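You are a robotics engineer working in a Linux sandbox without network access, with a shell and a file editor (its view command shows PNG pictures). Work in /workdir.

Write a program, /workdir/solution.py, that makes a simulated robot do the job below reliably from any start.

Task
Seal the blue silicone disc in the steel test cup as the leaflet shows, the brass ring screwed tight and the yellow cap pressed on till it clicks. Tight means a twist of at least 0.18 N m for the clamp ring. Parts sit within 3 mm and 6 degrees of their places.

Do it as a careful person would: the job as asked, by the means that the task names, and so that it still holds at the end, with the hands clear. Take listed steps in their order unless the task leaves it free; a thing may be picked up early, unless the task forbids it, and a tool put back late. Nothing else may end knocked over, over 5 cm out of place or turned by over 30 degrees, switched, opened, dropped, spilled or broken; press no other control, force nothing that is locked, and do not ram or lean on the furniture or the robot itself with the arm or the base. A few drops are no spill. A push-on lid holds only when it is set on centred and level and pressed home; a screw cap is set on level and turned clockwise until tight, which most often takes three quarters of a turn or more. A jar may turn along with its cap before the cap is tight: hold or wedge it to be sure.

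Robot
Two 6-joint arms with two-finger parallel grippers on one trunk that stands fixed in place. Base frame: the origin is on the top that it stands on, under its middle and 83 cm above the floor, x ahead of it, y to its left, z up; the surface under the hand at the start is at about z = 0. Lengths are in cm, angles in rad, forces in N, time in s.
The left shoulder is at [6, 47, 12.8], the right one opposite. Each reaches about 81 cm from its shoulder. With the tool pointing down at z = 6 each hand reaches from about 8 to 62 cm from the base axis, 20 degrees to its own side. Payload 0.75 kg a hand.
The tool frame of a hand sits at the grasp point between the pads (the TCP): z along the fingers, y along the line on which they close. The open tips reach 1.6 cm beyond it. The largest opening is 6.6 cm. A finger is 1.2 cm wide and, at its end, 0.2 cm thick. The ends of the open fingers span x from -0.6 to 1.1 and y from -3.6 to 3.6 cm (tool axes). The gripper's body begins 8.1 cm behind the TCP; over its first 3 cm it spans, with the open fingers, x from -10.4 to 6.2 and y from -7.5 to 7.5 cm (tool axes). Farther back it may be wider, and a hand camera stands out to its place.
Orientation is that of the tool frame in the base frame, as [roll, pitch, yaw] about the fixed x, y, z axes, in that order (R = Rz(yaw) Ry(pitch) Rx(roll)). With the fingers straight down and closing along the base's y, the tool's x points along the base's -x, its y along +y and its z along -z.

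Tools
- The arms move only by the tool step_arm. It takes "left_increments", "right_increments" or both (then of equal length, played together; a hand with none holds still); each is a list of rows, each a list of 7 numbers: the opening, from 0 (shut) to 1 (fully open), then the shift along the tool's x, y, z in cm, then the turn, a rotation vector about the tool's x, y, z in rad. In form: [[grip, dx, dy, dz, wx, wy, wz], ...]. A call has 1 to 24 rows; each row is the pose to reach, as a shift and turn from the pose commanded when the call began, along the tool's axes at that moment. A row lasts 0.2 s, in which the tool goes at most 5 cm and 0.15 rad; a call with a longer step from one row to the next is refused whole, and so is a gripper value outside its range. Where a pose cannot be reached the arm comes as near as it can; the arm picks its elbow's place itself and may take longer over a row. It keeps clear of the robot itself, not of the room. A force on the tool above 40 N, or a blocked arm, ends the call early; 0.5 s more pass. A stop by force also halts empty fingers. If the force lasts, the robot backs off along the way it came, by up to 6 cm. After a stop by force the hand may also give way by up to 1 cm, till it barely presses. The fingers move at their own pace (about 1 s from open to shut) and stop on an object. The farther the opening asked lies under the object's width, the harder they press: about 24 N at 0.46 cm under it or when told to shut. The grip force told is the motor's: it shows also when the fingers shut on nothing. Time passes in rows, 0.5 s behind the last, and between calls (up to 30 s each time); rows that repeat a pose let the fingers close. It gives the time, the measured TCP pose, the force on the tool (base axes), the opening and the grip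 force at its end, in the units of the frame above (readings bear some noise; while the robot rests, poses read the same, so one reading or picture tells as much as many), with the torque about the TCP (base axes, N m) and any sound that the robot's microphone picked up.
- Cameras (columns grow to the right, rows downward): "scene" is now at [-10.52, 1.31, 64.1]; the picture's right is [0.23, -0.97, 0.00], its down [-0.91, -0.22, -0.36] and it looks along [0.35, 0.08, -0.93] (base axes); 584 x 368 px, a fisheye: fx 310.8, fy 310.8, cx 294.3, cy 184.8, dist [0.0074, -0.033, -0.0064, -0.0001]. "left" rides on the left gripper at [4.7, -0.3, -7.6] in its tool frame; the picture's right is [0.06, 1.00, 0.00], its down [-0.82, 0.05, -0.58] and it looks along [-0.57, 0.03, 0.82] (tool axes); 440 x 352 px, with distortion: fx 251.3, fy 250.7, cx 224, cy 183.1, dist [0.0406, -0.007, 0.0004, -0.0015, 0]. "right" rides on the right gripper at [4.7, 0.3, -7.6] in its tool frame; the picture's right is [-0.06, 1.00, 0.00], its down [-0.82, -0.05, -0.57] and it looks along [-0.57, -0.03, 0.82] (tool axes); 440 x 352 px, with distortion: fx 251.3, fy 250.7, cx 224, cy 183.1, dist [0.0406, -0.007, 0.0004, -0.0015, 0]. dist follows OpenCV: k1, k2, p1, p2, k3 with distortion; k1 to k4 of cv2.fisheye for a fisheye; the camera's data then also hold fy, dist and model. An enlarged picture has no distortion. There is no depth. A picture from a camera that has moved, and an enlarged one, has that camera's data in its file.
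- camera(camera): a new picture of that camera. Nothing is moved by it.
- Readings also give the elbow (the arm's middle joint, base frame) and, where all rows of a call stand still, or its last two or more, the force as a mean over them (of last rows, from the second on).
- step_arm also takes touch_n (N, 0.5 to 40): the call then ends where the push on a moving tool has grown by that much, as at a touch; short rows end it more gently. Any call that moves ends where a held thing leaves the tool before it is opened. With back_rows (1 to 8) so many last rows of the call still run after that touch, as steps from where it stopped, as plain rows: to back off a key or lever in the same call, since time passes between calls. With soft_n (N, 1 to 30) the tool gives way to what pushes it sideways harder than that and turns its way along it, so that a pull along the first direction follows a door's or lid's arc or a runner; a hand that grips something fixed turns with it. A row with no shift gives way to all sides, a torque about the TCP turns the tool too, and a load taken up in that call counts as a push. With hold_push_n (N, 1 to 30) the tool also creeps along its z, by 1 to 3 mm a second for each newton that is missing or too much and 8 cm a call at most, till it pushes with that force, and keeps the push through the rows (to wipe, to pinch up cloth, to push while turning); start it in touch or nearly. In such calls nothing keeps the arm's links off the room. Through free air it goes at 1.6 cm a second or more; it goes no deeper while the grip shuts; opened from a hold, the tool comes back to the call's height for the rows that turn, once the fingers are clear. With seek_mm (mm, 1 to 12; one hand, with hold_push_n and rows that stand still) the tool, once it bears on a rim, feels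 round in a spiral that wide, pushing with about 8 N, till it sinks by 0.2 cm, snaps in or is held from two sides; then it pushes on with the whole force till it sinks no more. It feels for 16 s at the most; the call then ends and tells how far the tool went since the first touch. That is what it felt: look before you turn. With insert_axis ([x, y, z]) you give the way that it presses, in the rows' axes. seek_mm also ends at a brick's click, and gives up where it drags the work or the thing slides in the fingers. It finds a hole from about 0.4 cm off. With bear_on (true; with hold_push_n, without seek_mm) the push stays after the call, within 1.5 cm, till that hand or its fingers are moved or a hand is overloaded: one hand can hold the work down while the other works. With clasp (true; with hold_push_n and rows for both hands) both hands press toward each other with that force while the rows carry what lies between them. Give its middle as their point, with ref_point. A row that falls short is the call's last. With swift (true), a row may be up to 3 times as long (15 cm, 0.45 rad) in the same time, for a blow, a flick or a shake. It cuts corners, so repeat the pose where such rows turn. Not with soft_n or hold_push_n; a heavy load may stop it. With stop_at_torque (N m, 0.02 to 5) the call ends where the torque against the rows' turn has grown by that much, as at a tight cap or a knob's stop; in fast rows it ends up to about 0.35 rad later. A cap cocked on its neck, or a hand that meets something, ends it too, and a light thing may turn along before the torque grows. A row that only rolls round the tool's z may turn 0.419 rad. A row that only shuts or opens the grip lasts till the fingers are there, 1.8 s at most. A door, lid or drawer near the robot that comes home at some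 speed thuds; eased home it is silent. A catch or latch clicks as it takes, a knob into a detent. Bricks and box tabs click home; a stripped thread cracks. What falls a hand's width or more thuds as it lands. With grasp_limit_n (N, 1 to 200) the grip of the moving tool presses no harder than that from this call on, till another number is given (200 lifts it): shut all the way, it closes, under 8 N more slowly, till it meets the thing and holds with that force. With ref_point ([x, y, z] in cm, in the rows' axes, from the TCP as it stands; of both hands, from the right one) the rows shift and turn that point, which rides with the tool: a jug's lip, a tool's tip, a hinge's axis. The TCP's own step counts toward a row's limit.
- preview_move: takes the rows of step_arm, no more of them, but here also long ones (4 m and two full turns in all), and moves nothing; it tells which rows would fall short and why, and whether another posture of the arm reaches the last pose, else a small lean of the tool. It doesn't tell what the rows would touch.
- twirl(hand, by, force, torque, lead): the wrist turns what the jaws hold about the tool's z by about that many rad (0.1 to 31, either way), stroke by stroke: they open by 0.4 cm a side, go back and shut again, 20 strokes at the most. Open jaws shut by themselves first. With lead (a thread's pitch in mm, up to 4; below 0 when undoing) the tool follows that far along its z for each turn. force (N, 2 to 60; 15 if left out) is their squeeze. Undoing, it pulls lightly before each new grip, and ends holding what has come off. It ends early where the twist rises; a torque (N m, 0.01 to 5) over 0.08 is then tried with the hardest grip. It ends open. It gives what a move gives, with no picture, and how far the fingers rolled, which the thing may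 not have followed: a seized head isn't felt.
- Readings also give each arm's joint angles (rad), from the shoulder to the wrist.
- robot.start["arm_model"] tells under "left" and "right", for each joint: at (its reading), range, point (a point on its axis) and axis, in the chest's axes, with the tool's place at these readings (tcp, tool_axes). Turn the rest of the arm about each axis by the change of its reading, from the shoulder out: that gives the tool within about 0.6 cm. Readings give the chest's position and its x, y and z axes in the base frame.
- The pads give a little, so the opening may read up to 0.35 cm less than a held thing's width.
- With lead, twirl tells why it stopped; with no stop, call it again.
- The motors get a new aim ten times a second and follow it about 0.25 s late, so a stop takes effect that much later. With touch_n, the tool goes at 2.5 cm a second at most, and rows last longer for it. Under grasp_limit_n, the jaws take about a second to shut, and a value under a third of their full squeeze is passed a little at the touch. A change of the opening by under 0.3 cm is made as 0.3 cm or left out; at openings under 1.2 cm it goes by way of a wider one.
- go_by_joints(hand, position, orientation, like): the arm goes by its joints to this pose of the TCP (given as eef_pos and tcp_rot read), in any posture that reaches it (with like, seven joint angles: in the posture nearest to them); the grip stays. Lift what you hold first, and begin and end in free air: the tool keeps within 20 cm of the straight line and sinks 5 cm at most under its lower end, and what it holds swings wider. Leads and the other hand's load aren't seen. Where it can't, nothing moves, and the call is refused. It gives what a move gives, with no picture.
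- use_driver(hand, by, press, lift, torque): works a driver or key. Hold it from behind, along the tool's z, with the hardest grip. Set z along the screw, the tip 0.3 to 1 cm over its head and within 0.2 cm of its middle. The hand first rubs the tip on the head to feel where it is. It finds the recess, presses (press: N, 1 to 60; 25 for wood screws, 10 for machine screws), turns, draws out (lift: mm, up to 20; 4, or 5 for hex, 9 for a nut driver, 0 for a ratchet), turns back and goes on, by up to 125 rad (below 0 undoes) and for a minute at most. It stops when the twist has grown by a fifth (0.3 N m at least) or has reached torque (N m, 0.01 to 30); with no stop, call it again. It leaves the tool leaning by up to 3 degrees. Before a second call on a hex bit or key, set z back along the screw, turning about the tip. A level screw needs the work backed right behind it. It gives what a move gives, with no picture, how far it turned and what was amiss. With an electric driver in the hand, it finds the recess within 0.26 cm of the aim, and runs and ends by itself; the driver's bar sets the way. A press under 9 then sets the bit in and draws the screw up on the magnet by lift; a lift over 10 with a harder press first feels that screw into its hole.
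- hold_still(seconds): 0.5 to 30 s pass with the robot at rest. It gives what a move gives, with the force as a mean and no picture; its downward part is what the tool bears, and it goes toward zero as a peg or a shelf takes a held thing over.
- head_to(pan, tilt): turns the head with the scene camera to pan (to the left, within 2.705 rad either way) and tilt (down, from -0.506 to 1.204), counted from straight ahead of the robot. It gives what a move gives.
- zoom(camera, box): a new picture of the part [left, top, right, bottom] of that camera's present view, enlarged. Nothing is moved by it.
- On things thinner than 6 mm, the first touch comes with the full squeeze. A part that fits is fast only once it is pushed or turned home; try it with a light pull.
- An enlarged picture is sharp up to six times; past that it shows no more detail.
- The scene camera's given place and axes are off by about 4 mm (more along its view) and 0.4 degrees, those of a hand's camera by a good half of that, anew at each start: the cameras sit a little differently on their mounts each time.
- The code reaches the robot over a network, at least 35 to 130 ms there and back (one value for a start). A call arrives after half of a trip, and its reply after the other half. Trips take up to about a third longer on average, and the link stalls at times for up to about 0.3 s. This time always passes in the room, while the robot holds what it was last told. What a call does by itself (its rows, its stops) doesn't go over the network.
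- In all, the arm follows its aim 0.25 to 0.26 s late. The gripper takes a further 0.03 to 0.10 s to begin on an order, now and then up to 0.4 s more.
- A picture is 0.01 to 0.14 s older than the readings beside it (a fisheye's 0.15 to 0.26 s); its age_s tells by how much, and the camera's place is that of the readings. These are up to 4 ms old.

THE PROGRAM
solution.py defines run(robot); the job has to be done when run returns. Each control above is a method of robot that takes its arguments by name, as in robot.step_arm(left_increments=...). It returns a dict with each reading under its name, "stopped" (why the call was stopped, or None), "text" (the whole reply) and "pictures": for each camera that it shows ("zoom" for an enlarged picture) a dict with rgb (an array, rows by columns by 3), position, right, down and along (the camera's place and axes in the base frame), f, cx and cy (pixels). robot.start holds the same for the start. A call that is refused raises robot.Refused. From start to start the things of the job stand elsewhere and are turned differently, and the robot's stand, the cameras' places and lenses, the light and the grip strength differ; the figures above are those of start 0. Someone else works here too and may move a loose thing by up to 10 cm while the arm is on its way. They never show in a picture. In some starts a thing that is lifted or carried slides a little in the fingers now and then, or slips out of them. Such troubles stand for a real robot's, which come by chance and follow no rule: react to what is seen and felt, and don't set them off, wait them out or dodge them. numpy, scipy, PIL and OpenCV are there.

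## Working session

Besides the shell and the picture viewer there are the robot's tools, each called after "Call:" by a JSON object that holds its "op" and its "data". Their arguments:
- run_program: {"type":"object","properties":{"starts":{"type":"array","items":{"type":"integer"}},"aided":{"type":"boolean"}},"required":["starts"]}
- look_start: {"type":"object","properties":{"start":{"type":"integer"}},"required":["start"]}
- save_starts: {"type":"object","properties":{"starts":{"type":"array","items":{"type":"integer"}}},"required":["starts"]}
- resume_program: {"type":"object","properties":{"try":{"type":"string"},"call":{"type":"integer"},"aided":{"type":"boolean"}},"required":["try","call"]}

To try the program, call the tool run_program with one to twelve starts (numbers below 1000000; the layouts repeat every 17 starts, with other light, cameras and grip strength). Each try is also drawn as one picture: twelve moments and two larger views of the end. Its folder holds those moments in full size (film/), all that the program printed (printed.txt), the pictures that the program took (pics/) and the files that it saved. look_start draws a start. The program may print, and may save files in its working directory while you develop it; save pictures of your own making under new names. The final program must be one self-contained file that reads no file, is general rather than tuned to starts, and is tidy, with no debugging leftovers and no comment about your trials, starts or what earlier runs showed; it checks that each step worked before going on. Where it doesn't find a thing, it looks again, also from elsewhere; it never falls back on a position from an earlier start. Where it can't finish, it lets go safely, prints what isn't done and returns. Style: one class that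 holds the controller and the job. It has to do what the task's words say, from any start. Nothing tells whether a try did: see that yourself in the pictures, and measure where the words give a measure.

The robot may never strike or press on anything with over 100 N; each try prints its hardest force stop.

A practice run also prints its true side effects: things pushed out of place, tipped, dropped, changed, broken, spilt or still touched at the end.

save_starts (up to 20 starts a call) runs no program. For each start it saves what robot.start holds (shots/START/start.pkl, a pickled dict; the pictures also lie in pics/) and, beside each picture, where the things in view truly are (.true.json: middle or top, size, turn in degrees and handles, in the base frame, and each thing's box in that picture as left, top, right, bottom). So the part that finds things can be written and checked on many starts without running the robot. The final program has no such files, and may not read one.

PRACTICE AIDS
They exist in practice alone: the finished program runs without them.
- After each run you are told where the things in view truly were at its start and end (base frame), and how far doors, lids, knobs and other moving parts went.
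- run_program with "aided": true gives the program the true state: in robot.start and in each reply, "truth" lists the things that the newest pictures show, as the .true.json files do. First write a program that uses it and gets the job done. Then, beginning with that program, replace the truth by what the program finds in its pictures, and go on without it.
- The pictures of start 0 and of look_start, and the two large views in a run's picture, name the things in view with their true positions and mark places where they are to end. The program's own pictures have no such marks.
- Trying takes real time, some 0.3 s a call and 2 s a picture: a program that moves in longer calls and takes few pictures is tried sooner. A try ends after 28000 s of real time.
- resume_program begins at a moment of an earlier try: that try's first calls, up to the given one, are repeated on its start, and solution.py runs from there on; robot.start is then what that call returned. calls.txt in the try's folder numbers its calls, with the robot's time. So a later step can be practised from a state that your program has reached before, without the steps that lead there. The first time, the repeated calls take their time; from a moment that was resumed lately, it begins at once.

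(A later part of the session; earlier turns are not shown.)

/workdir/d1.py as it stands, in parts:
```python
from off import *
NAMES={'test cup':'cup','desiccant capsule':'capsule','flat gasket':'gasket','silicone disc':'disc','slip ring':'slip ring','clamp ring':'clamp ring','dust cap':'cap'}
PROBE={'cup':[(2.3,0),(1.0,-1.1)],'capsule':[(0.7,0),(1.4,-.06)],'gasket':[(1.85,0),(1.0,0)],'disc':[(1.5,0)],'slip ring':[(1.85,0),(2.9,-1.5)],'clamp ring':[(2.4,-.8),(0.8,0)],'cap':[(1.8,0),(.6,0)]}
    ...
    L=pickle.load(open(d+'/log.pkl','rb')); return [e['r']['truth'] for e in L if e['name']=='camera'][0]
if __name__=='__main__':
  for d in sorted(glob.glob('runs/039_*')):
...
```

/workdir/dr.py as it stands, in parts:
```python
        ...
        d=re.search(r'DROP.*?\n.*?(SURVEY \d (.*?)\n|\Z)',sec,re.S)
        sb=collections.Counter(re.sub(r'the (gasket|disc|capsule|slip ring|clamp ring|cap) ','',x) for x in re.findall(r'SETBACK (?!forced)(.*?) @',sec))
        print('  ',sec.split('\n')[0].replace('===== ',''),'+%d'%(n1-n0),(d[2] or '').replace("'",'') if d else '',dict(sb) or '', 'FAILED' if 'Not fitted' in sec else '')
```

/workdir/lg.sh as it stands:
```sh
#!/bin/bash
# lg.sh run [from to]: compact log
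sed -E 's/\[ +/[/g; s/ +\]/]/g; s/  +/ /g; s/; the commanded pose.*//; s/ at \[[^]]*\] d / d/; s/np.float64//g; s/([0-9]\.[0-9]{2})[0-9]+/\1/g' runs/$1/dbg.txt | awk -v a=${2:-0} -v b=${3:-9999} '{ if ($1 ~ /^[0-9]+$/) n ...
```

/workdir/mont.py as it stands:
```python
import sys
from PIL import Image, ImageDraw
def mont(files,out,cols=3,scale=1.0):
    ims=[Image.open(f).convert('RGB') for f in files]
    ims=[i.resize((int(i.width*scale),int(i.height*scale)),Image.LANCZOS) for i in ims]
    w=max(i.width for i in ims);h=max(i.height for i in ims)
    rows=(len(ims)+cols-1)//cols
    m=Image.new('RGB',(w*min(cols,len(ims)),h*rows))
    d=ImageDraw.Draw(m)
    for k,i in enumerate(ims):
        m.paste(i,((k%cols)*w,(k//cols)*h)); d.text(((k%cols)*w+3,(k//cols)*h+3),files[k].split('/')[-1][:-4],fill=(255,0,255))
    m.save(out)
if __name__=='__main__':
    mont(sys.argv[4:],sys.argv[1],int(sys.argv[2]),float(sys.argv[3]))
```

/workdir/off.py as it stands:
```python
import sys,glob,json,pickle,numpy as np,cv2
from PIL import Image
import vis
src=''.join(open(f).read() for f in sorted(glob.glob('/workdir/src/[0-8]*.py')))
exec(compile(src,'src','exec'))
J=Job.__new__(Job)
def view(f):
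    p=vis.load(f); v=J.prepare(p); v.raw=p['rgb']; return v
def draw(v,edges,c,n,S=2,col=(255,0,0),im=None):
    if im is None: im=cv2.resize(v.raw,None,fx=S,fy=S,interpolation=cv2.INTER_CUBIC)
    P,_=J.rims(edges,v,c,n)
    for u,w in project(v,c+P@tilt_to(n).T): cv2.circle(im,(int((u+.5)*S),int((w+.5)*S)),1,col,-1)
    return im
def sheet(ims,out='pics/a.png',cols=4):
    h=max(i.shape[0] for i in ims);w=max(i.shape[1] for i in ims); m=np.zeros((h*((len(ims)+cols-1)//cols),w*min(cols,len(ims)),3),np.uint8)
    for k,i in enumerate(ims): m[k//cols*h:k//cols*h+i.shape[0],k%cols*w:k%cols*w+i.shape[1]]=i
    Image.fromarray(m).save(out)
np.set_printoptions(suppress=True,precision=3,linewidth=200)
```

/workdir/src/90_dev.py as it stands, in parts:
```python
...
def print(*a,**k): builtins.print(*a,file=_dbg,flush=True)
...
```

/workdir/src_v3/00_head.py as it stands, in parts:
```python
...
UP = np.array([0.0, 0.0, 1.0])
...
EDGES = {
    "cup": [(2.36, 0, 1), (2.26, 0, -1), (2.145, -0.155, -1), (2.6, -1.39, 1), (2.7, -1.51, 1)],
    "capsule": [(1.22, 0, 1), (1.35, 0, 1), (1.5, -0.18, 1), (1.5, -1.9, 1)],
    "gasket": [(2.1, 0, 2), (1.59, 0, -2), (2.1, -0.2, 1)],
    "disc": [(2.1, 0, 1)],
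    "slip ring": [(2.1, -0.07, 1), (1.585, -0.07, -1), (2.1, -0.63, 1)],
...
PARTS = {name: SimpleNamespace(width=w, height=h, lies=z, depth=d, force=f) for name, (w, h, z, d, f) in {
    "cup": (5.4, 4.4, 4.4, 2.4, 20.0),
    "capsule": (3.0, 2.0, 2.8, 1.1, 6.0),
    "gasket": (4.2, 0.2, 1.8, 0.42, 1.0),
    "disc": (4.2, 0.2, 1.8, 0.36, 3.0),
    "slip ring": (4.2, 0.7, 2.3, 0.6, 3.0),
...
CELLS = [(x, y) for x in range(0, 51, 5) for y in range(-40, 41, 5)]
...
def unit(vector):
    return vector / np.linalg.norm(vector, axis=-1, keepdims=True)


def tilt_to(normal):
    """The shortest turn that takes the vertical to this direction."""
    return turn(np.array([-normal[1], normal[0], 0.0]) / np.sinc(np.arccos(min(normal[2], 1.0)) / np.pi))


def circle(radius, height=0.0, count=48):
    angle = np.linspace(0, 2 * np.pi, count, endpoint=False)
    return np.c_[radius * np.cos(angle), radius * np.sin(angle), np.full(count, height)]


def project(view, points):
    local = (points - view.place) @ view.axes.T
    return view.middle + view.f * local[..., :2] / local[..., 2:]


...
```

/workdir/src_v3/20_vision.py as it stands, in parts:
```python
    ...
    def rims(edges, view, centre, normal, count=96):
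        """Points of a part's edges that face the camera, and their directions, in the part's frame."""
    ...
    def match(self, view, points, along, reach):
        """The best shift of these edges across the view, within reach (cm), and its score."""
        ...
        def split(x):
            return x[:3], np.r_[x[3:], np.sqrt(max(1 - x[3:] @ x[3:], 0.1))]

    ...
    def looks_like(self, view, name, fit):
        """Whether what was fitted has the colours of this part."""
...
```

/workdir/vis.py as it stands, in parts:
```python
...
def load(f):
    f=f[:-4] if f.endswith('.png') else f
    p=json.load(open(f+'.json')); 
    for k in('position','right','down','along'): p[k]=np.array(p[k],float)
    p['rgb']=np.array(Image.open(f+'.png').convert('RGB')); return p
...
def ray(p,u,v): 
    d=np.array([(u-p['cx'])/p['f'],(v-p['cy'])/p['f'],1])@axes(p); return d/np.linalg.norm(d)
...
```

```bash
cd /workdir && ./lg.sh 054_start52 440 800 | grep  "INSPECT\|SETBACK\|SURVEY\|DROP" | cut -c1-100 | uniq -c | head -24; ./lg.sh 054_start51 310 470 | grep  "INSPECT\|SETBACK\|SURVEY\|DROP\|FIND" | cut -c1-100 | head -24; ls runs/054_start52/v4[6-9]*; ls runs/054_start51/v3[2-6]*
```

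```text
      1 DROP gasket at [25.06 3.57 2.94] @487
      1 SETBACK forced drop @487
      1 SETBACK the gasket is not in the fingers @488
      2 INSPECT False gasket True [-0.05 -0. 0.05]
      1 INSPECT False gasket True [-0.05 -0.01 0.05]
      1 INSPECT False gasket True [-0.14 -0. 0.07]
      1 SETBACK the gasket doesn't lie in its place @530
      1 INSPECT False gasket True [-0.05 -0. 0.05]
      1 INSPECT False gasket False [-0.05 -0.01 0.05]
      1 SETBACK the gasket doesn't lie in its place @536
      1 INSPECT False gasket True [-0.14 -0.01 0.07]
      1 INSPECT False gasket True [-0.06 -0.01 0.05]
      1 INSPECT False gasket True [-0.67 -0. 1.1]
      1 INSPECT False gasket True [-0.05 -0. 0.04]
      1 SETBACK the gasket doesn't lie in its place @578
      1 INSPECT False gasket False [-0.05 0.04 -0.86]
      1 SURVEY 0 [('gasket', [23.6, -5.2, 3.4], 0), ('gasket', [27.8, 9.5, 0.1], 0)]
      1 SURVEY 1 [('gasket', [23.6, -5.2, 3.4], 0), ('gasket', [27.8, 9.5, 0.1], 0)]
      1 SURVEY 2 [('gasket', [23.6, -5.2, 3.4], 0), ('gasket', [27.8, 9.5, 0.1], 0)]
      1 SURVEY 3 [('gasket', [23.6, -5.2, 3.4], 0), ('gasket', [27.8, 9.5, 0.1], 0)]
      1 SETBACK the gasket is not where it was seen @626
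      1 INSPECT False gasket True [-0.05 -0.01 0.05]
      1 INSPECT False gasket True [-0.05 -0. 0.05]
      1 INSPECT False gasket True [-0.05 -0. 0.04]
323 FIND gasket [25.48 1.52 1.8]
DROP gasket at [22.62 -0.58 2.85] @344
SETBACK forced drop @344
SETBACK the gasket is not in the fingers @345
INSPECT False gasket True [-0.13 -0.01 0.05]
INSPECT False gasket False [-0.05 -0.01 0.03]
SETBACK the gasket doesn't lie in its place @351
INSPECT False gasket True [-0.05 -0.01 0.04]
INSPECT False gasket False [-0.05 -0.01 0.04]
SETBACK the gasket doesn't lie in its place @356
INSPECT False gasket True [-0.05 -0.01 0.04]
INSPECT False gasket True [-0.05 -0.01 0.04]
INSPECT False gasket False [-0.05 -0.01 0.04]
SETBACK the gasket doesn't lie in its place @375
INSPECT False gasket True [-0.14 -0.01 0.06]
INSPECT False gasket True [-0.05 -0.01 0.03]
INSPECT False gasket True [-0.05 -0. 0.03]
INSPECT False gasket False [-0.05 -0.01 0.04]
SETBACK the gasket doesn't lie in its place @401
INSPECT False gasket True [-0.05 -0.01 0.03]
INSPECT False gasket True [-0.05 -0.01 0.04]
INSPECT False gasket True [-0.05 -0.01 0.04]
INSPECT False gasket False [-0.05 -0.01 0.04]
SETBACK the gasket doesn't lie in its place @428
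runs/054_start52/v480_gask.jpg
runs/054_start52/v488_gask.jpg
runs/054_start52/v492_cup.jpg
runs/054_start52/v492_gask.jpg
runs/054_start52/v494_cup.jpg
runs/054_start52/v494_gask.jpg
runs/054_start51/v326_gask.jpg
runs/054_start51/v328_gask.jpg
runs/054_start51/v337_gask.jpg
runs/054_start51/v345_gask.jpg
runs/054_start51/v349_cup.jpg
runs/054_start51/v349_gask.jpg
runs/054_start51/v351_cup.jpg
runs/054_start51/v351_gask.jpg
runs/054_start51/v354_cup.jpg
runs/054_start51/v354_gask.jpg
runs/054_start51/v356_cup.jpg
runs/054_start51/v356_gask.jpg
runs/054_start51/v359_cup.jpg
runs/054_start51/v359_gask.jpg
runs/054_start51/v361_cup.jpg
runs/054_start51/v361_gask.jpg
```

```bash
cd /workdir && python3 mont.py /tmp/a.png 3 1 runs/054_start52/v168_gask.jpg runs/054_start52/v492_gask.jpg runs/054_start51/v349_gask.jpg $(ls runs/054_start55/v3[1-4]*gask.jpg | head -3); ./lg.sh 054_start55 309 345; ./lg.sh 054_start58 298 420 | grep -v "jaws\|feel" | tail -22
```

```text
309 418s cup OK q0.95 s1.00 tool [0.1 -0.11 2.18] tilt [-0. -0.1] d[0.04 -0.03 -0.02]
309 418s disc OK q0.68 s0.59 tool [0.11 -0.11 2.97] tilt [0.1 0.4] d[-0.02 0.01 -0.09]
INSPECT True disc True [-0.02 0.01 -0.79]
TRUTH [('test cup', [24.9, 4.6, 2.2], -5.0, 0), ('silicone disc', [24.9, 4.6, 3.6], -16.0, 0)]
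309 ===== gasket
SURVEY 1 [('gasket', [24.5, 12.2, 0.7], 16), ('gasket', [25.0, 4.5, 3.4], 0)]
SURVEY 2 [('gasket', [24.5, 12.2, 0.7], 16), ('gasket', [25.0, 4.5, 3.4], 0)]
332 FIND gasket [13.68 -14.33 1.8]
334 446s cup OK q0.92 s1.00 tool [-0.42 0.89 4.39] tilt [-2.9 1.9] d[0.92 0.52 -0.36]
336 450s cup OK q0.92 s1.00 tool [0.01 -0.07 2.39] tilt [-0.2 -0.2] d[0.03 0.03 0.02]
339 454s gasket NO q0.79 s1.00 tool [-0.96 -0.48 3.6] tilt [0.1 -0.1] d[0.71 -0.52 0.49]
339 454s gasket NO q0.80 s1.00 tool [-0.97 -0.48 3.58] tilt [1.6 -0.3] d[0.72 -0.52 0.51]
SETBACK the gasket is not where it was seen @339
SURVEY 0 [('gasket', [24.5, 12.2, 0.7], 16), ('gasket', [25.0, 4.5, 3.4], 0)]
SURVEY 1 [('gasket', [24.5, 12.2, 0.7], 16), ('gasket', [25.0, 4.5, 3.4], 0)]
SURVEY 2 [('gasket', [24.5, -1.6, 0.1], 0)]
SURVEY 3 [('gasket', [24.5, -1.6, 0.1], 0)]
SETBACK the gasket is nowhere to be seen @417
SURVEY 0 [('gasket', [24.5, -1.6, 0.1], 0)]
SURVEY 1 [('gasket', [24.5, -1.6, 0.1], 0)]
SURVEY 2 [('gasket', [24.5, -1.6, 0.1], 0)]
SURVEY 3 [('gasket', [24.5, -1.6, 0.1], 0)]
SETBACK the gasket is nowhere to be seen @458
SURVEY 0 [('gasket', [24.5, -1.6, 0.1], 0)]
SURVEY 1 [('gasket', [24.5, -1.6, 0.1], 0)]
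SURVEY 2 [('gasket', [24.5, -1.6, 0.1], 0)]
SURVEY 3 [('gasket', [24.5, -1.6, 0.1], 0)]
SETBACK the gasket is nowhere to be seen @499
SURVEY 0 [('gasket', [24.5, -1.6, 0.1], 0)]
SURVEY 1 [('gasket', [24.5, -1.6, 0.1], 0)]
SURVEY 2 [('gasket', [24.5, -1.6, 0.1], 0)]
SURVEY 3 [('gasket', [24.5, -1.6, 0.1], 0)]
SETBACK the gasket is nowhere to be seen @540
SURVEY 0 [('gasket', [24.5, -1.6, 0.1], 0)]
SURVEY 1 [('gasket', [24.5, -1.6, 0.1], 0)]
SURVEY 2 [('gasket', [24.5, -1.6, 0.1], 0)]
SURVEY 3 [('gasket', [24.5, -1.6, 0.1], 0)]
```

View /tmp/a.png

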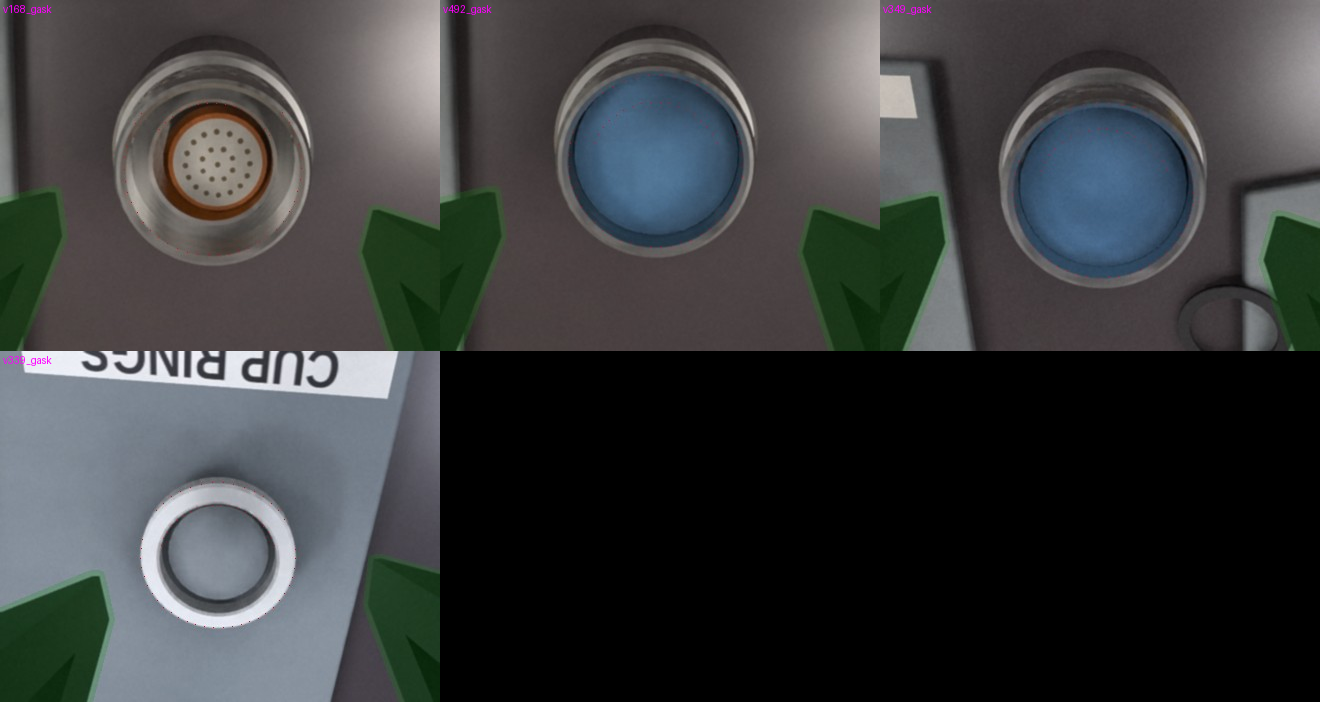

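```bash
cd /workdir && cat offl.py; ls runs/054_start58/pics | wc -l; ls runs/054_start58/pics | grep png | tail -22 | tr '\n' ' '; ./lg.sh 054_start58 146 330 | grep "FIND\|SETB\|DROP\|SPOT\|TRUTH" | cut -c1-150
```

```text
from off import *
import os,re
def views(run):
    """yield (ident dict, view, truth) for all identify calls of a run"""
    I=pickle.load(open(run+'/idents.pkl','rb')); L=pickle.load(open(run+'/log.pkl','rb'))
    files=sorted(glob.glob(run+'/pics/*_zoom.png')); Z=[e for e in L if e['name']=='zoom']
    assert len(files)==len(Z),(len(files),len(Z))
    F={e['n']:(f,e) for f,e in zip(files,Z)}
    def get(i):
        n=max(k for k in F if k<=i['n']); f,e=F[n]; v=view(f); v.place,v.axes=i['place'],i['axes']
        v.free=np.unpackbits(i['free'])[:v.free.size].reshape(v.free.shape)
        return v,e['r'].get('truth') or []
    return I,get
722
745_zoom.png 746_zoom.png 747_zoom.png 748_zoom.png 750_scene.png 751_zoom.png 752_zoom.png 753_zoom.png 754_zoom.png 755_zoom.png 756_zoom.png 758_zoom.png 761_zoom.png 764_scene.png 765_zoom.png 766_zoom.png 767_zoom.png 768_zoom.png 769_zoom.png 770_zoom.png 772_zoom.png 775_zoom.png TRUTH [('test cup', [24.4, -5.4, 2.2], -154.0, 0), ('flat gasket', [24.5, -5.4, 3.4], -112.0, 0), ('flat gasket', [25.7, 1.8, 0.1], -113.0, 0)]
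146 FIND disc [20.95 15.27 1.8]
DROP disc at [22.02 7.08 3.18] @163
SETBACK forced drop @163
SETBACK the disc is not in the fingers @167
176 FIND disc [21.16 11.69 1.8]
SETBACK the disc is not where it was seen @212
222 FIND disc [21.38 5.23 1.8]
TRUTH [('test cup', [24.3, -6.3, 2.2], -149.0, 0), ('silicone disc', [24.2, -6.3, 3.6], -86.0, 0)]
SETBACK the gasket is nowhere to be seen @335
SETBACK the gasket is nowhere to be seen @376
SETBACK the gasket is nowhere to be seen @417
SETBACK the gasket is nowhere to be seen @458
SETBACK the gasket is nowhere to be seen @499
SETBACK the gasket is nowhere to be seen @540
```

```bash
cd /workdir && cat off.py; P=runs/054_start58/pics; python3 mont.py /tmp/a.png 3 0.8 $P/765_zoom.png $P/766_zoom.png $P/768_zoom.png $P/772_zoom.png $P/775_zoom.png $P/764_scene.png;  ./lg.sh 054_start58 176 222 | cut -c1-130
```

```text
import sys,glob,json,pickle,numpy as np,cv2
from PIL import Image
import vis
src=''.join(open(f).read() for f in sorted(glob.glob('/workdir/src/[0-8]*.py')))
exec(compile(src,'src','exec'))
J=Job.__new__(Job)
def view(f):
    p=vis.load(f); v=J.prepare(p); v.raw=p['rgb']; return v
def draw(v,edges,c,n,S=2,col=(255,0,0),im=None):
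    if im is None: im=cv2.resize(v.raw,None,fx=S,fy=S,interpolation=cv2.INTER_CUBIC)
    P,_=J.rims(edges,v,c,n)
    for u,w in project(v,c+P@tilt_to(n).T): cv2.circle(im,(int((u+.5)*S),int((w+.5)*S)),1,col,-1)
    return im
def sheet(ims,out='pics/a.png',cols=4):
    h=max(i.shape[0] for i in ims);w=max(i.shape[1] for i in ims); m=np.zeros((h*((len(ims)+cols-1)//cols),w*min(cols,len(ims)),3),np.uint8)
    for k,i in enumerate(ims): m[k//cols*h:k//cols*h+i.shape[0],k%cols*w:k%cols*w+i.shape[1]]=i
    Image.fromarray(m).save(out)
np.set_printoptions(suppress=True,precision=3,linewidth=200)
176 FIND disc [21.16 11.69 1.8]
179 254s disc OK q0.99 s1.00 tool [-0.11 0.18 5.08] tilt [0.3 -0.2] d[0.1 0.02 -0.91]
181 256s disc OK q0.84 s1.00 tool [0.09 -0.02 0.71] tilt [-0.3 -0.1] d[0.06 -0.01 0.03]
186 BLOCKED
188 jaws 0.0 8.0 -> 0.0 2.2
190 273s disc NO q0.10 s0.66 tool [0.4 -0.01 0.71] tilt [-0.3 0.2] d[0.04 -0.01 -0.04]
190 273s disc NO q0.40 s0.70 tool [0.58 0.38 0.71] tilt [16.2 14.2] d[-0.15 0.38 -0.04]
193 feel 0.07
197 282s disc NO q0.18 s1.00 tool [-0.34 1.23 3.48] tilt [0.2 -0.1] d[0.42 1.06 -1.13]
197 282s disc OK q0.88 s0.85 tool [-0.33 -2.53 2.41] tilt [-0.2 0.] d[0.41 -2.7 -0.05]
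199 296s disc OK q0.84 s1.00 tool [0.23 -0.55 0.74] tilt [-0.2 0.1] d[-0. -0.55 0.02]
204 BLOCKED
206 jaws 0.0 8.0 -> 0.0 12.0
208 314s disc NO q0.17 s0.62 tool [0.19 -0.04 0.62] tilt [0.3 -0.2] d[0.11 -0.04 0.08]
208 314s disc NO q0.44 s0.66 tool [0.28 -0.14 0.75] tilt [16.1 14.7] d[0.02 -0.14 -0.05]
212 320s disc NO q0.22 s1.00 tool [-0.09 0.36 3.29] tilt [0. -0.] d[0.07 0.43 -0.82]
212 320s disc NO q0.43 s1.00 tool [0.02 0.37 4.69] tilt [18.4 5.7] d[-0.03 0.44 -2.23]
SETBACK the disc is not where it was seen @212
216 337s cup OK q0.95 s1.00 tool [-0.24 -0.08 1.18] tilt [-0. -0.] d[0.02 0.01 0.02]
216 337s disc NO q0.81 s0.59 tool [-0.22 -0.09 1.97] tilt [0.5 0.1] d[-0.02 0. -0.08]
216 337s disc NO q0.97 s1.00 tool [-0.16 -0.08 1.16] tilt [-0. -0.2] d[-0.08 -0.01 -0.18]
INSPECT False disc False [-0.08 -0.01 0.02]
SURVEY 0 [('e disc', [21.1, 4.8, 0.9], 0)]
222 FIND disc [21.38 5.23 1.8]
```

View /tmp/a.png

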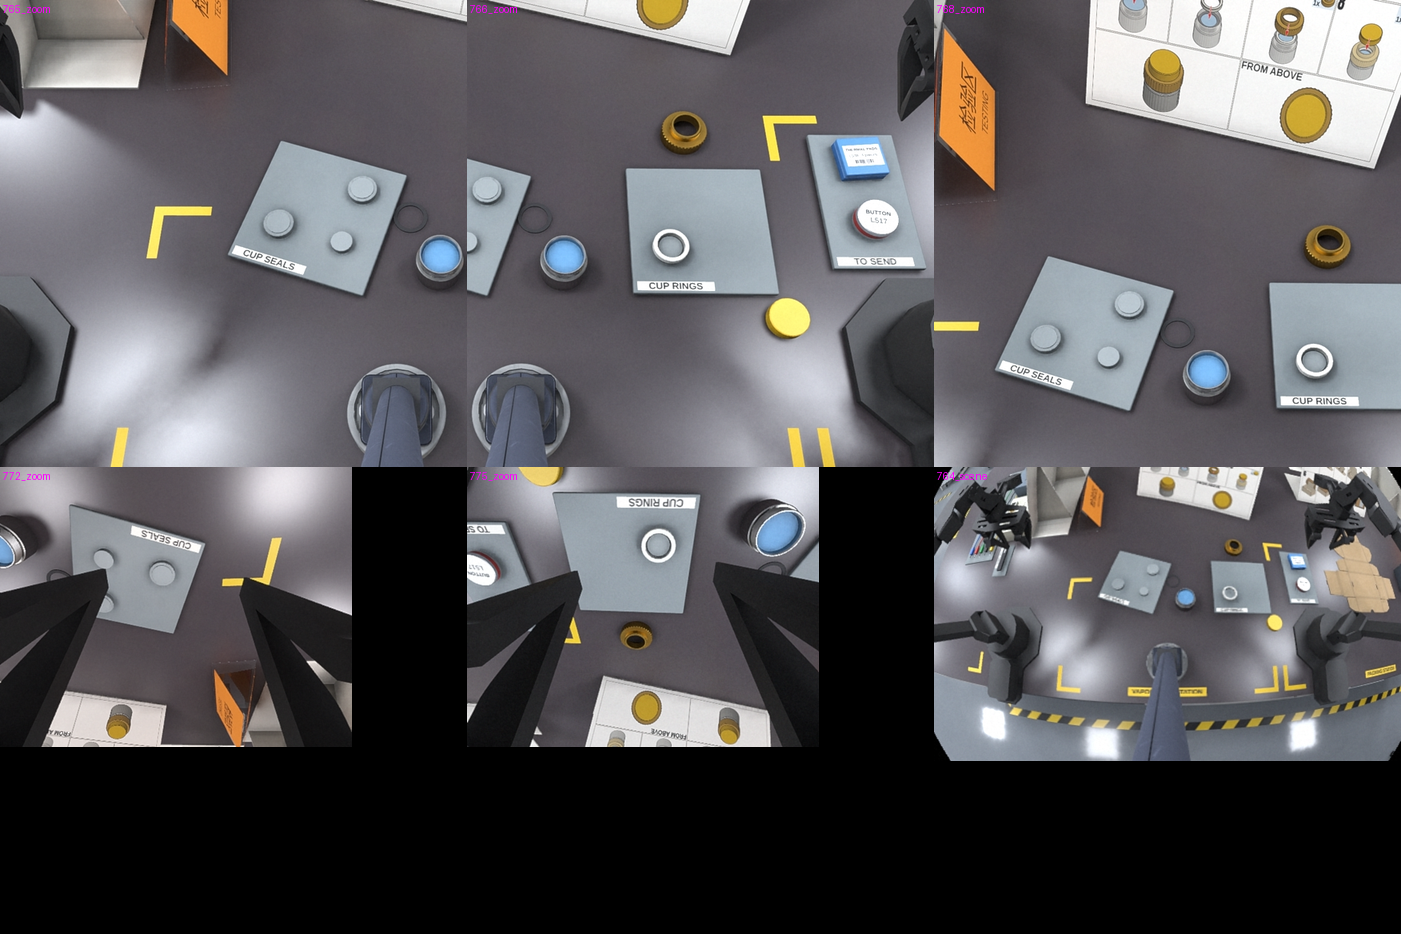

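```bash
cd /workdir && ./lg.sh 054_start57 540 640 | cut -c1-130 | head -32; ls runs/054_start57/v5[5-9]*slip* | head -4; python3 mont.py /tmp/a.png 3 0.8 $(ls runs/054_start57/v5[5-9]*slip* | head -4) runs/054_start58/v181_disc.jpg runs/054_start58/v190_disc.jpg
```

```text
541 933s slip ring OK q0.94 s0.90 tool [-0.04 -0.01 -0.59] tilt [-0.1 -0.] d[0.02 -0.01 0.02]
544 feel 2.67
DROP slip ring at [19.51 -5.94 5.73] @549
SETBACK forced drop @549
550 944s slip ring NO q0.05 s0.98 tool [-0.27 -0. -0.66] tilt [0.7 0.3] d[0.23 0.01 0.06]
550 944s slip ring NO q0.09 s0.97 tool [0.81 -0.71 -0.52] tilt [8.3 -16.5] d[-0.85 -0.7 -0.06]
553 feel 0.03
SETBACK the slip ring is not in the fingers @553
557 952s cup OK q0.96 s1.00 tool [-0.11 -0.23 2.4] tilt [-0.1 0.] d[0.02 -0. 0.01]
557 952s slip ring NO q0.49 s1.00 tool [-0.03 -0.22 2.28] tilt [-0.1 0.1] d[-0.08 0.01 -0.03]
557 952s slip ring NO q0.72 s1.00 tool [-0.11 -0.18 2.99] tilt [-0.8 0.2] d[0.01 0.06 -0.79]
INSPECT False slip ring False [0.01 0.06 -0.59]
SURVEY 0 [('p ring', [18.9, -7.3, 0.4], 0)]
562 FIND slip ring [18.65 -6.28 2.3]
564 965s slip ring OK q0.93 s1.00 tool [-0.41 -0.37 5.22] tilt [0. 0.] d[0.71 -0.15 -1.63]
566 967s slip ring OK q0.98 s1.00 tool [-0.13 -0.37 1.01] tilt [-0.1 -0.] d[-0. -0.07 -0.]
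569 BLOCKED
570 jaws 0.0 3.0 -> 0.0 25.7
572 979s slip ring OK q0.98 s0.66 tool [0.47 -0.14 0.22] tilt [-0.5 -0.] d[0.02 -0.15 -0.23]
576 984s slip ring OK q0.95 s1.00 tool [0.01 0.87 2.25] tilt [-0.1 -0.1] d[-0.22 0.42 -0.01]
578 986s slip ring OK q0.97 s1.00 tool [-0.1 -0.16 0.53] tilt [-0.1 -0.1] d[0.08 0.07 -0.]
581 BLOCKED
582 jaws 0.0 3.0 -> 0.0 0.2
584 997s slip ring OK q0.96 s0.62 tool [0.08 -0.34 0.39] tilt [-0.4 -0.] d[0.14 -0.31 -0.27]
587 feel 0.03
591 1004s slip ring OK q0.97 s1.00 tool [-0.1 0.13 2.4] tilt [-0.1 -0.1] d[-0.03 -0.05 0.02]
593 1006s slip ring OK q0.96 s1.00 tool [-0.07 0.11 0.47] tilt [-0.1 -0.1] d[0.02 0.02 -0.01]
596 BLOCKED
597 jaws 0.0 3.0 -> 0.0 0.1
599 1017s slip ring OK q0.96 s0.64 tool [0.22 -0.1 0.47] tilt [-0.4 -0.1] d[0.07 -0.07 -0.36]
602 feel 0.07
606 1024s slip ring OK q0.96 s1.00 tool [-0.08 0. 2.52] tilt [-0.1 -0.] d[-0.03 0.03 -0.]
runs/054_start57/v550_slip.jpg
runs/054_start57/v557_slip.jpg
runs/054_start57/v564_slip.jpg
runs/054_start57/v566_slip.jpg
```

View /tmp/a.png

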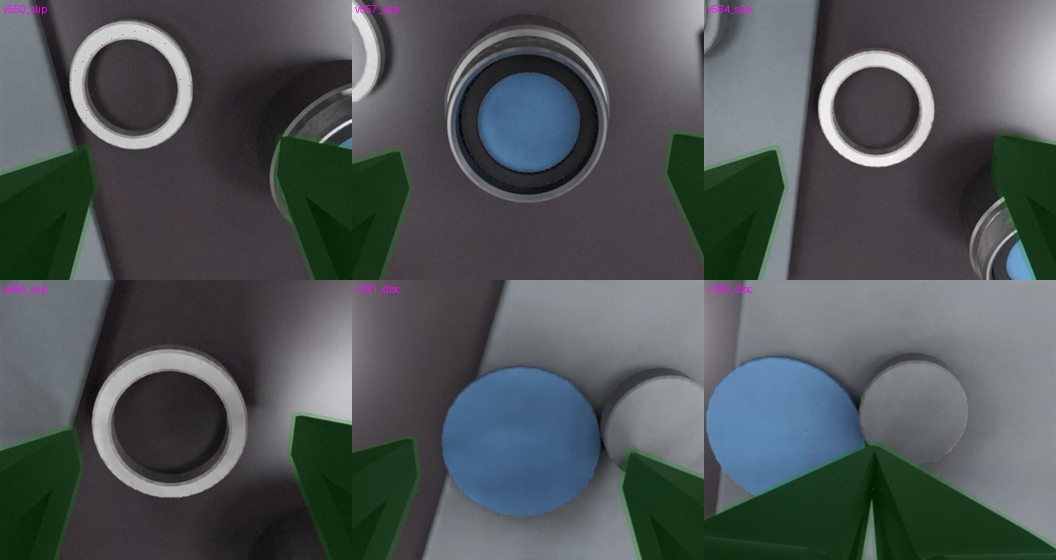

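```bash
cd /workdir && cat > sv.py <<'E'
from off import *
import re,time
NAMES={'desiccant capsule':'capsule','flat gasket':'gasket','silicone disc':'disc','slip ring':'slip ring','clamp ring':'clamp ring','dust cap':'cap'}
def surveys(run):
    L=pickle.load(open(run+'/log.pkl','rb')); files=sorted(glob.glob(run+'/pics/*_zoom.png'),key=lambda f:int(f.split('/')[-1].split('_')[0])); Z=[e for e in L if e['name']=='zoom']
    F={e['n']:f for f,e in zip(files,Z)}
    for i,e in enumerate(L):
        if e['name']=='camera':
            z=[]
            for f in L[i+1:]:
                if f['name']!='zoom': break
                z.append(F[f['n']])
            yield e['n'],z,e['r']['truth']
if __name__=='__main__':
    out=[]; seen=set()
    for run in sorted(glob.glob('runs/054_*')):
        first=None
        for n,z,T in surveys(run):
            first=first or T; cup=[t['centre'] for t in T if 'cup' in t['name']]
            for t in T:
                if t['name'] in NAMES and cup and np.hypot(*np.subtract(t['centre'],cup[0])[:2])>2 and not any(np.linalg.norm(np.subtract(t['centre'],u['centre']))<.25 for u in first):
                    key=(run,t['name'],round(t['centre'][0]),round(t['centre'][1]))
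                    if key not in seen: seen.add(key); out.append((run,n,z[:2],NAMES[t['name']],t,T))
    pickle.dump(out,open('dropped.pkl','wb')); print(len(out))
E
python3 sv.py; cat > sv2.py <<'E'
from off import *
import time
from multiprocessing import Pool
D=pickle.load(open('dropped.pkl','rb'))
def scan(view,name,heights,normals,loose):
    out=[]
    for x,y in CELLS:
        best=(0,None)
        for h in heights:
            centre=np.array([x,y,h]); pixel=project(view,centre)
            if pixel.min()<0 or (pixel>view.free.shape[::-1]).any(): continue
            for n in normals:
                p,a=(v@tilt_to(n).T for v in J.rims(EDGES[name],view,centre,n,64))
                s,sh=J.match(view,centre+p,a,2.8); ray=centre+sh-view.place
                fit=SimpleNamespace(centre=view.place+ray*(h-view.place[2])/ray[2],normal=n)
                if s>best[0] and s>.1 and J.looks_like(view,name,fit): best=(s,fit.centre)
        if best[0]: out.append(best)
    return out
def one(d):
    run,n,z,name,t,T=d; V=[view(f) for f in z]; s='%s %d %s %s t%d:'%(run[-2:],n,name,t['centre'],t['tilt'])
    real=[np.array(u['centre']) for u in T if u['name']==t['name'] or 'cup' in u['name']]
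    for heights,normals in (([PARTS[name].lies],[UP]),([PARTS[name].height+.6],[UP]),([PARTS[name].height+.6],[UP]+list(unit(circle(.3,1,8))))):
        C=sum([scan(v,name,heights,normals,0) for v in V],[])
        true=max([c[0] for c in C if np.hypot(*(c[1]-t['centre'])[:2])<2]+[0]); false=max([c[0] for c in C if all(np.hypot(*(c[1]-r)[:2])>3.2 for r in real)]+[0])
        s+='  %.2f/%.2f'%(true,false)
    return s
with Pool(4) as p: print('\n'.join(sorted(p.map(one,D),key=lambda s:s.split()[2])))
E
nproc; time OMP_NUM_THREADS=1 python3 sv2.py
```

```text
57
2
53 678 cap [7.7, -10.0, 0.6] t0:  0.99/0.32  0.99/0.32  0.99/0.34
54 716 cap [10.3, 2.5, 0.6] t0:  0.98/0.30  0.98/0.31  0.98/0.33
56 526 cap [15.3, -21.5, 1.4] t0:  0.96/0.32  0.96/0.31  0.96/0.33
57 623 cap [13.9, -25.1, 1.4] t0:  0.97/0.57  0.97/0.58  0.97/0.63
57 686 cap [14.2, -24.1, 1.4] t0:  0.97/0.58  0.97/0.57  0.97/0.62
57 806 cap [14.5, -22.7, 1.4] t0:  0.98/0.58  0.97/0.58  0.97/0.63
51 64 capsule [21.8, 1.5, 1.8] t0:  0.96/0.65  0.97/0.64  0.97/0.65
52 40 capsule [29.7, 22.1, 1.8] t0:  0.94/0.69  0.94/0.70  0.94/0.70
53 36 capsule [30.4, 22.8, 1.8] t0:  0.92/0.00  0.92/0.00  0.92/0.53
54 67 capsule [27.4, 13.3, 1.8] t0:  0.94/0.00  0.94/0.00  0.94/0.56
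55 37 capsule [27.6, 21.6, 1.8] t0:  0.95/0.65  0.95/0.65  0.95/0.67
56 36 capsule [26.5, 21.3, 1.8] t0:  0.92/0.23  0.92/0.39  0.92/0.42
57 39 capsule [27.2, 14.0, 1.8] t0:  0.92/0.69  0.93/0.68  0.93/0.68
58 34 capsule [26.6, 5.0, 1.0] t0:  0.96/0.63  0.96/0.62  0.96/0.62
53 548 clamp ring [28.8, -30.3, 1.7] t12:  0.79/0.00  0.80/0.00  0.82/0.28
54 585 clamp ring [25.1, -17.4, 2.0] t0:  0.78/0.21  0.77/0.20  0.77/0.28
56 395 clamp ring [19.8, -7.8, 1.7] t11:  0.86/0.24  0.85/0.23  0.85/0.27
57 869 clamp ring [33.2, -24.5, 1.2] t0:  0.85/0.31  0.85/0.31  0.85/0.31
51 148 disc [23.6, 4.9, 1.7] t0:  0.84/0.00  0.84/0.00  0.84/0.00
51 213 disc [23.7, 4.5, 1.7] t0:  0.93/0.00  0.93/0.00  0.93/0.00
51 252 disc [21.7, 1.5, 0.9] t0:  0.94/0.00  0.96/0.00  0.96/0.00
52 356 disc [21.8, 17.0, 1.7] t0:  0.97/0.00  0.97/0.00  0.97/0.00
52 387 disc [22.5, 2.4, 0.1] t0:  0.99/0.00  0.99/0.00  0.99/0.00
53 288 disc [22.2, 5.3, 0.2] t3:  0.99/0.00  0.99/0.00  0.99/0.00
54 258 disc [22.6, 9.8, 1.7] t0:  0.96/0.00  0.96/0.00  0.96/0.00
55 241 disc [24.8, 12.1, 0.9] t16:  0.89/0.00  0.92/0.00  0.97/0.00
55 273 disc [25.8, 12.3, 0.8] t16:  0.84/0.00  0.88/0.00  0.98/0.00
56 176 disc [22.6, 16.6, 1.7] t0:  0.96/0.00  0.96/0.00  0.96/0.00
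57 299 disc [23.2, 6.8, 0.9] t22:  0.89/0.00  0.89/0.00  0.94/0.00
58 174 disc [20.9, 11.3, 0.9] t0:  0.89/0.00  0.91/0.00  0.91/0.00
58 220 disc [21.1, 4.8, 0.9] t0:  0.87/0.00  0.91/0.00  0.91/0.00
51 148 gasket [26.0, 2.5, 1.5] t16:  0.68/0.36  0.68/0.42  0.80/0.42
51 252 gasket [26.2, 1.4, 0.9] t0:  0.77/0.35  0.79/0.44  0.79/0.44
51 434 gasket [24.8, 0.1, 0.8] t19:  0.64/0.36  0.65/0.33  0.74/0.39
52 186 gasket [28.7, 14.8, 1.5] t18:  0.83/0.38  0.83/0.36  0.88/0.39
52 585 gasket [27.8, 9.5, 0.1] t0:  0.55/0.37  0.60/0.34  0.60/0.41
53 113 gasket [25.0, 7.9, 0.1] t0:  0.58/0.36  0.57/0.34  0.57/0.38
53 174 gasket [23.5, 20.8, 1.6] t20:  0.00/0.34  0.64/0.33  0.93/0.39
54 177 gasket [22.6, 17.0, 1.7] t21:  0.78/0.34  0.78/0.39  0.87/0.41
54 438 gasket [22.9, 16.4, 1.6] t19:  0.74/0.34  0.74/0.33  0.86/0.79
55 104 gasket [23.7, 12.5, 0.6] t15:  0.68/0.80  0.68/0.40  0.74/0.50
55 157 gasket [23.7, 12.6, 0.6] t15:  0.00/0.39  0.65/0.41  0.73/0.50
55 157 gasket [29.5, 17.3, 0.9] t0:  0.80/0.39  0.83/0.41  0.83/0.50
56 107 gasket [21.0, 23.2, 1.6] t19:  0.80/0.37  0.78/0.36  0.84/0.39
56 254 gasket [20.9, 21.6, 1.4] t15:  0.84/0.37  0.85/0.35  0.88/0.39
57 199 gasket [22.4, 18.2, 1.5] t18:  0.83/0.54  0.84/0.43  0.90/0.43
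57 475 gasket [22.1, 7.5, 0.9] t0:  0.79/0.39  0.80/0.42  0.82/0.42
58 109 gasket [25.7, 1.8, 0.1] t0:  0.56/0.34  0.56/0.33  0.58/0.44
58 220 gasket [24.9, -0.7, 0.1] t0:  0.60/0.33  0.58/0.33  0.59/0.40
58 301 gasket [24.5, -1.6, 0.1] t0:  0.62/0.31  0.60/0.33  0.63/0.40
53 484 slip ring [21.3, -14.8, 1.7] t17:  0.89/0.25  0.90/0.54  0.97/0.57
54 524 slip ring [18.4, -13.4, 1.7] t16:  0.95/0.21  0.94/0.15  0.98/0.50
56 333 slip ring [19.8, -4.0, 0.4] t0:  0.99/0.57  0.99/0.54  0.99/0.61
57 560 slip ring [18.9, -7.3, 0.4] t0:  0.99/0.21  0.99/0.21  0.99/0.57
57 686 slip ring [18.8, -5.6, 0.4] t0:  0.99/0.20  0.99/0.20  0.99/0.57
57 746 slip ring [18.9, -5.1, 0.4] t0:  0.99/0.20  0.99/0.20  0.99/0.57
57 806 slip ring [18.9, -4.4, 0.4] t0:  0.97/0.20  0.99/0.21  0.99/0.57
real	3m10.046s
user	6m14.544s
sys	0m1.078s
```

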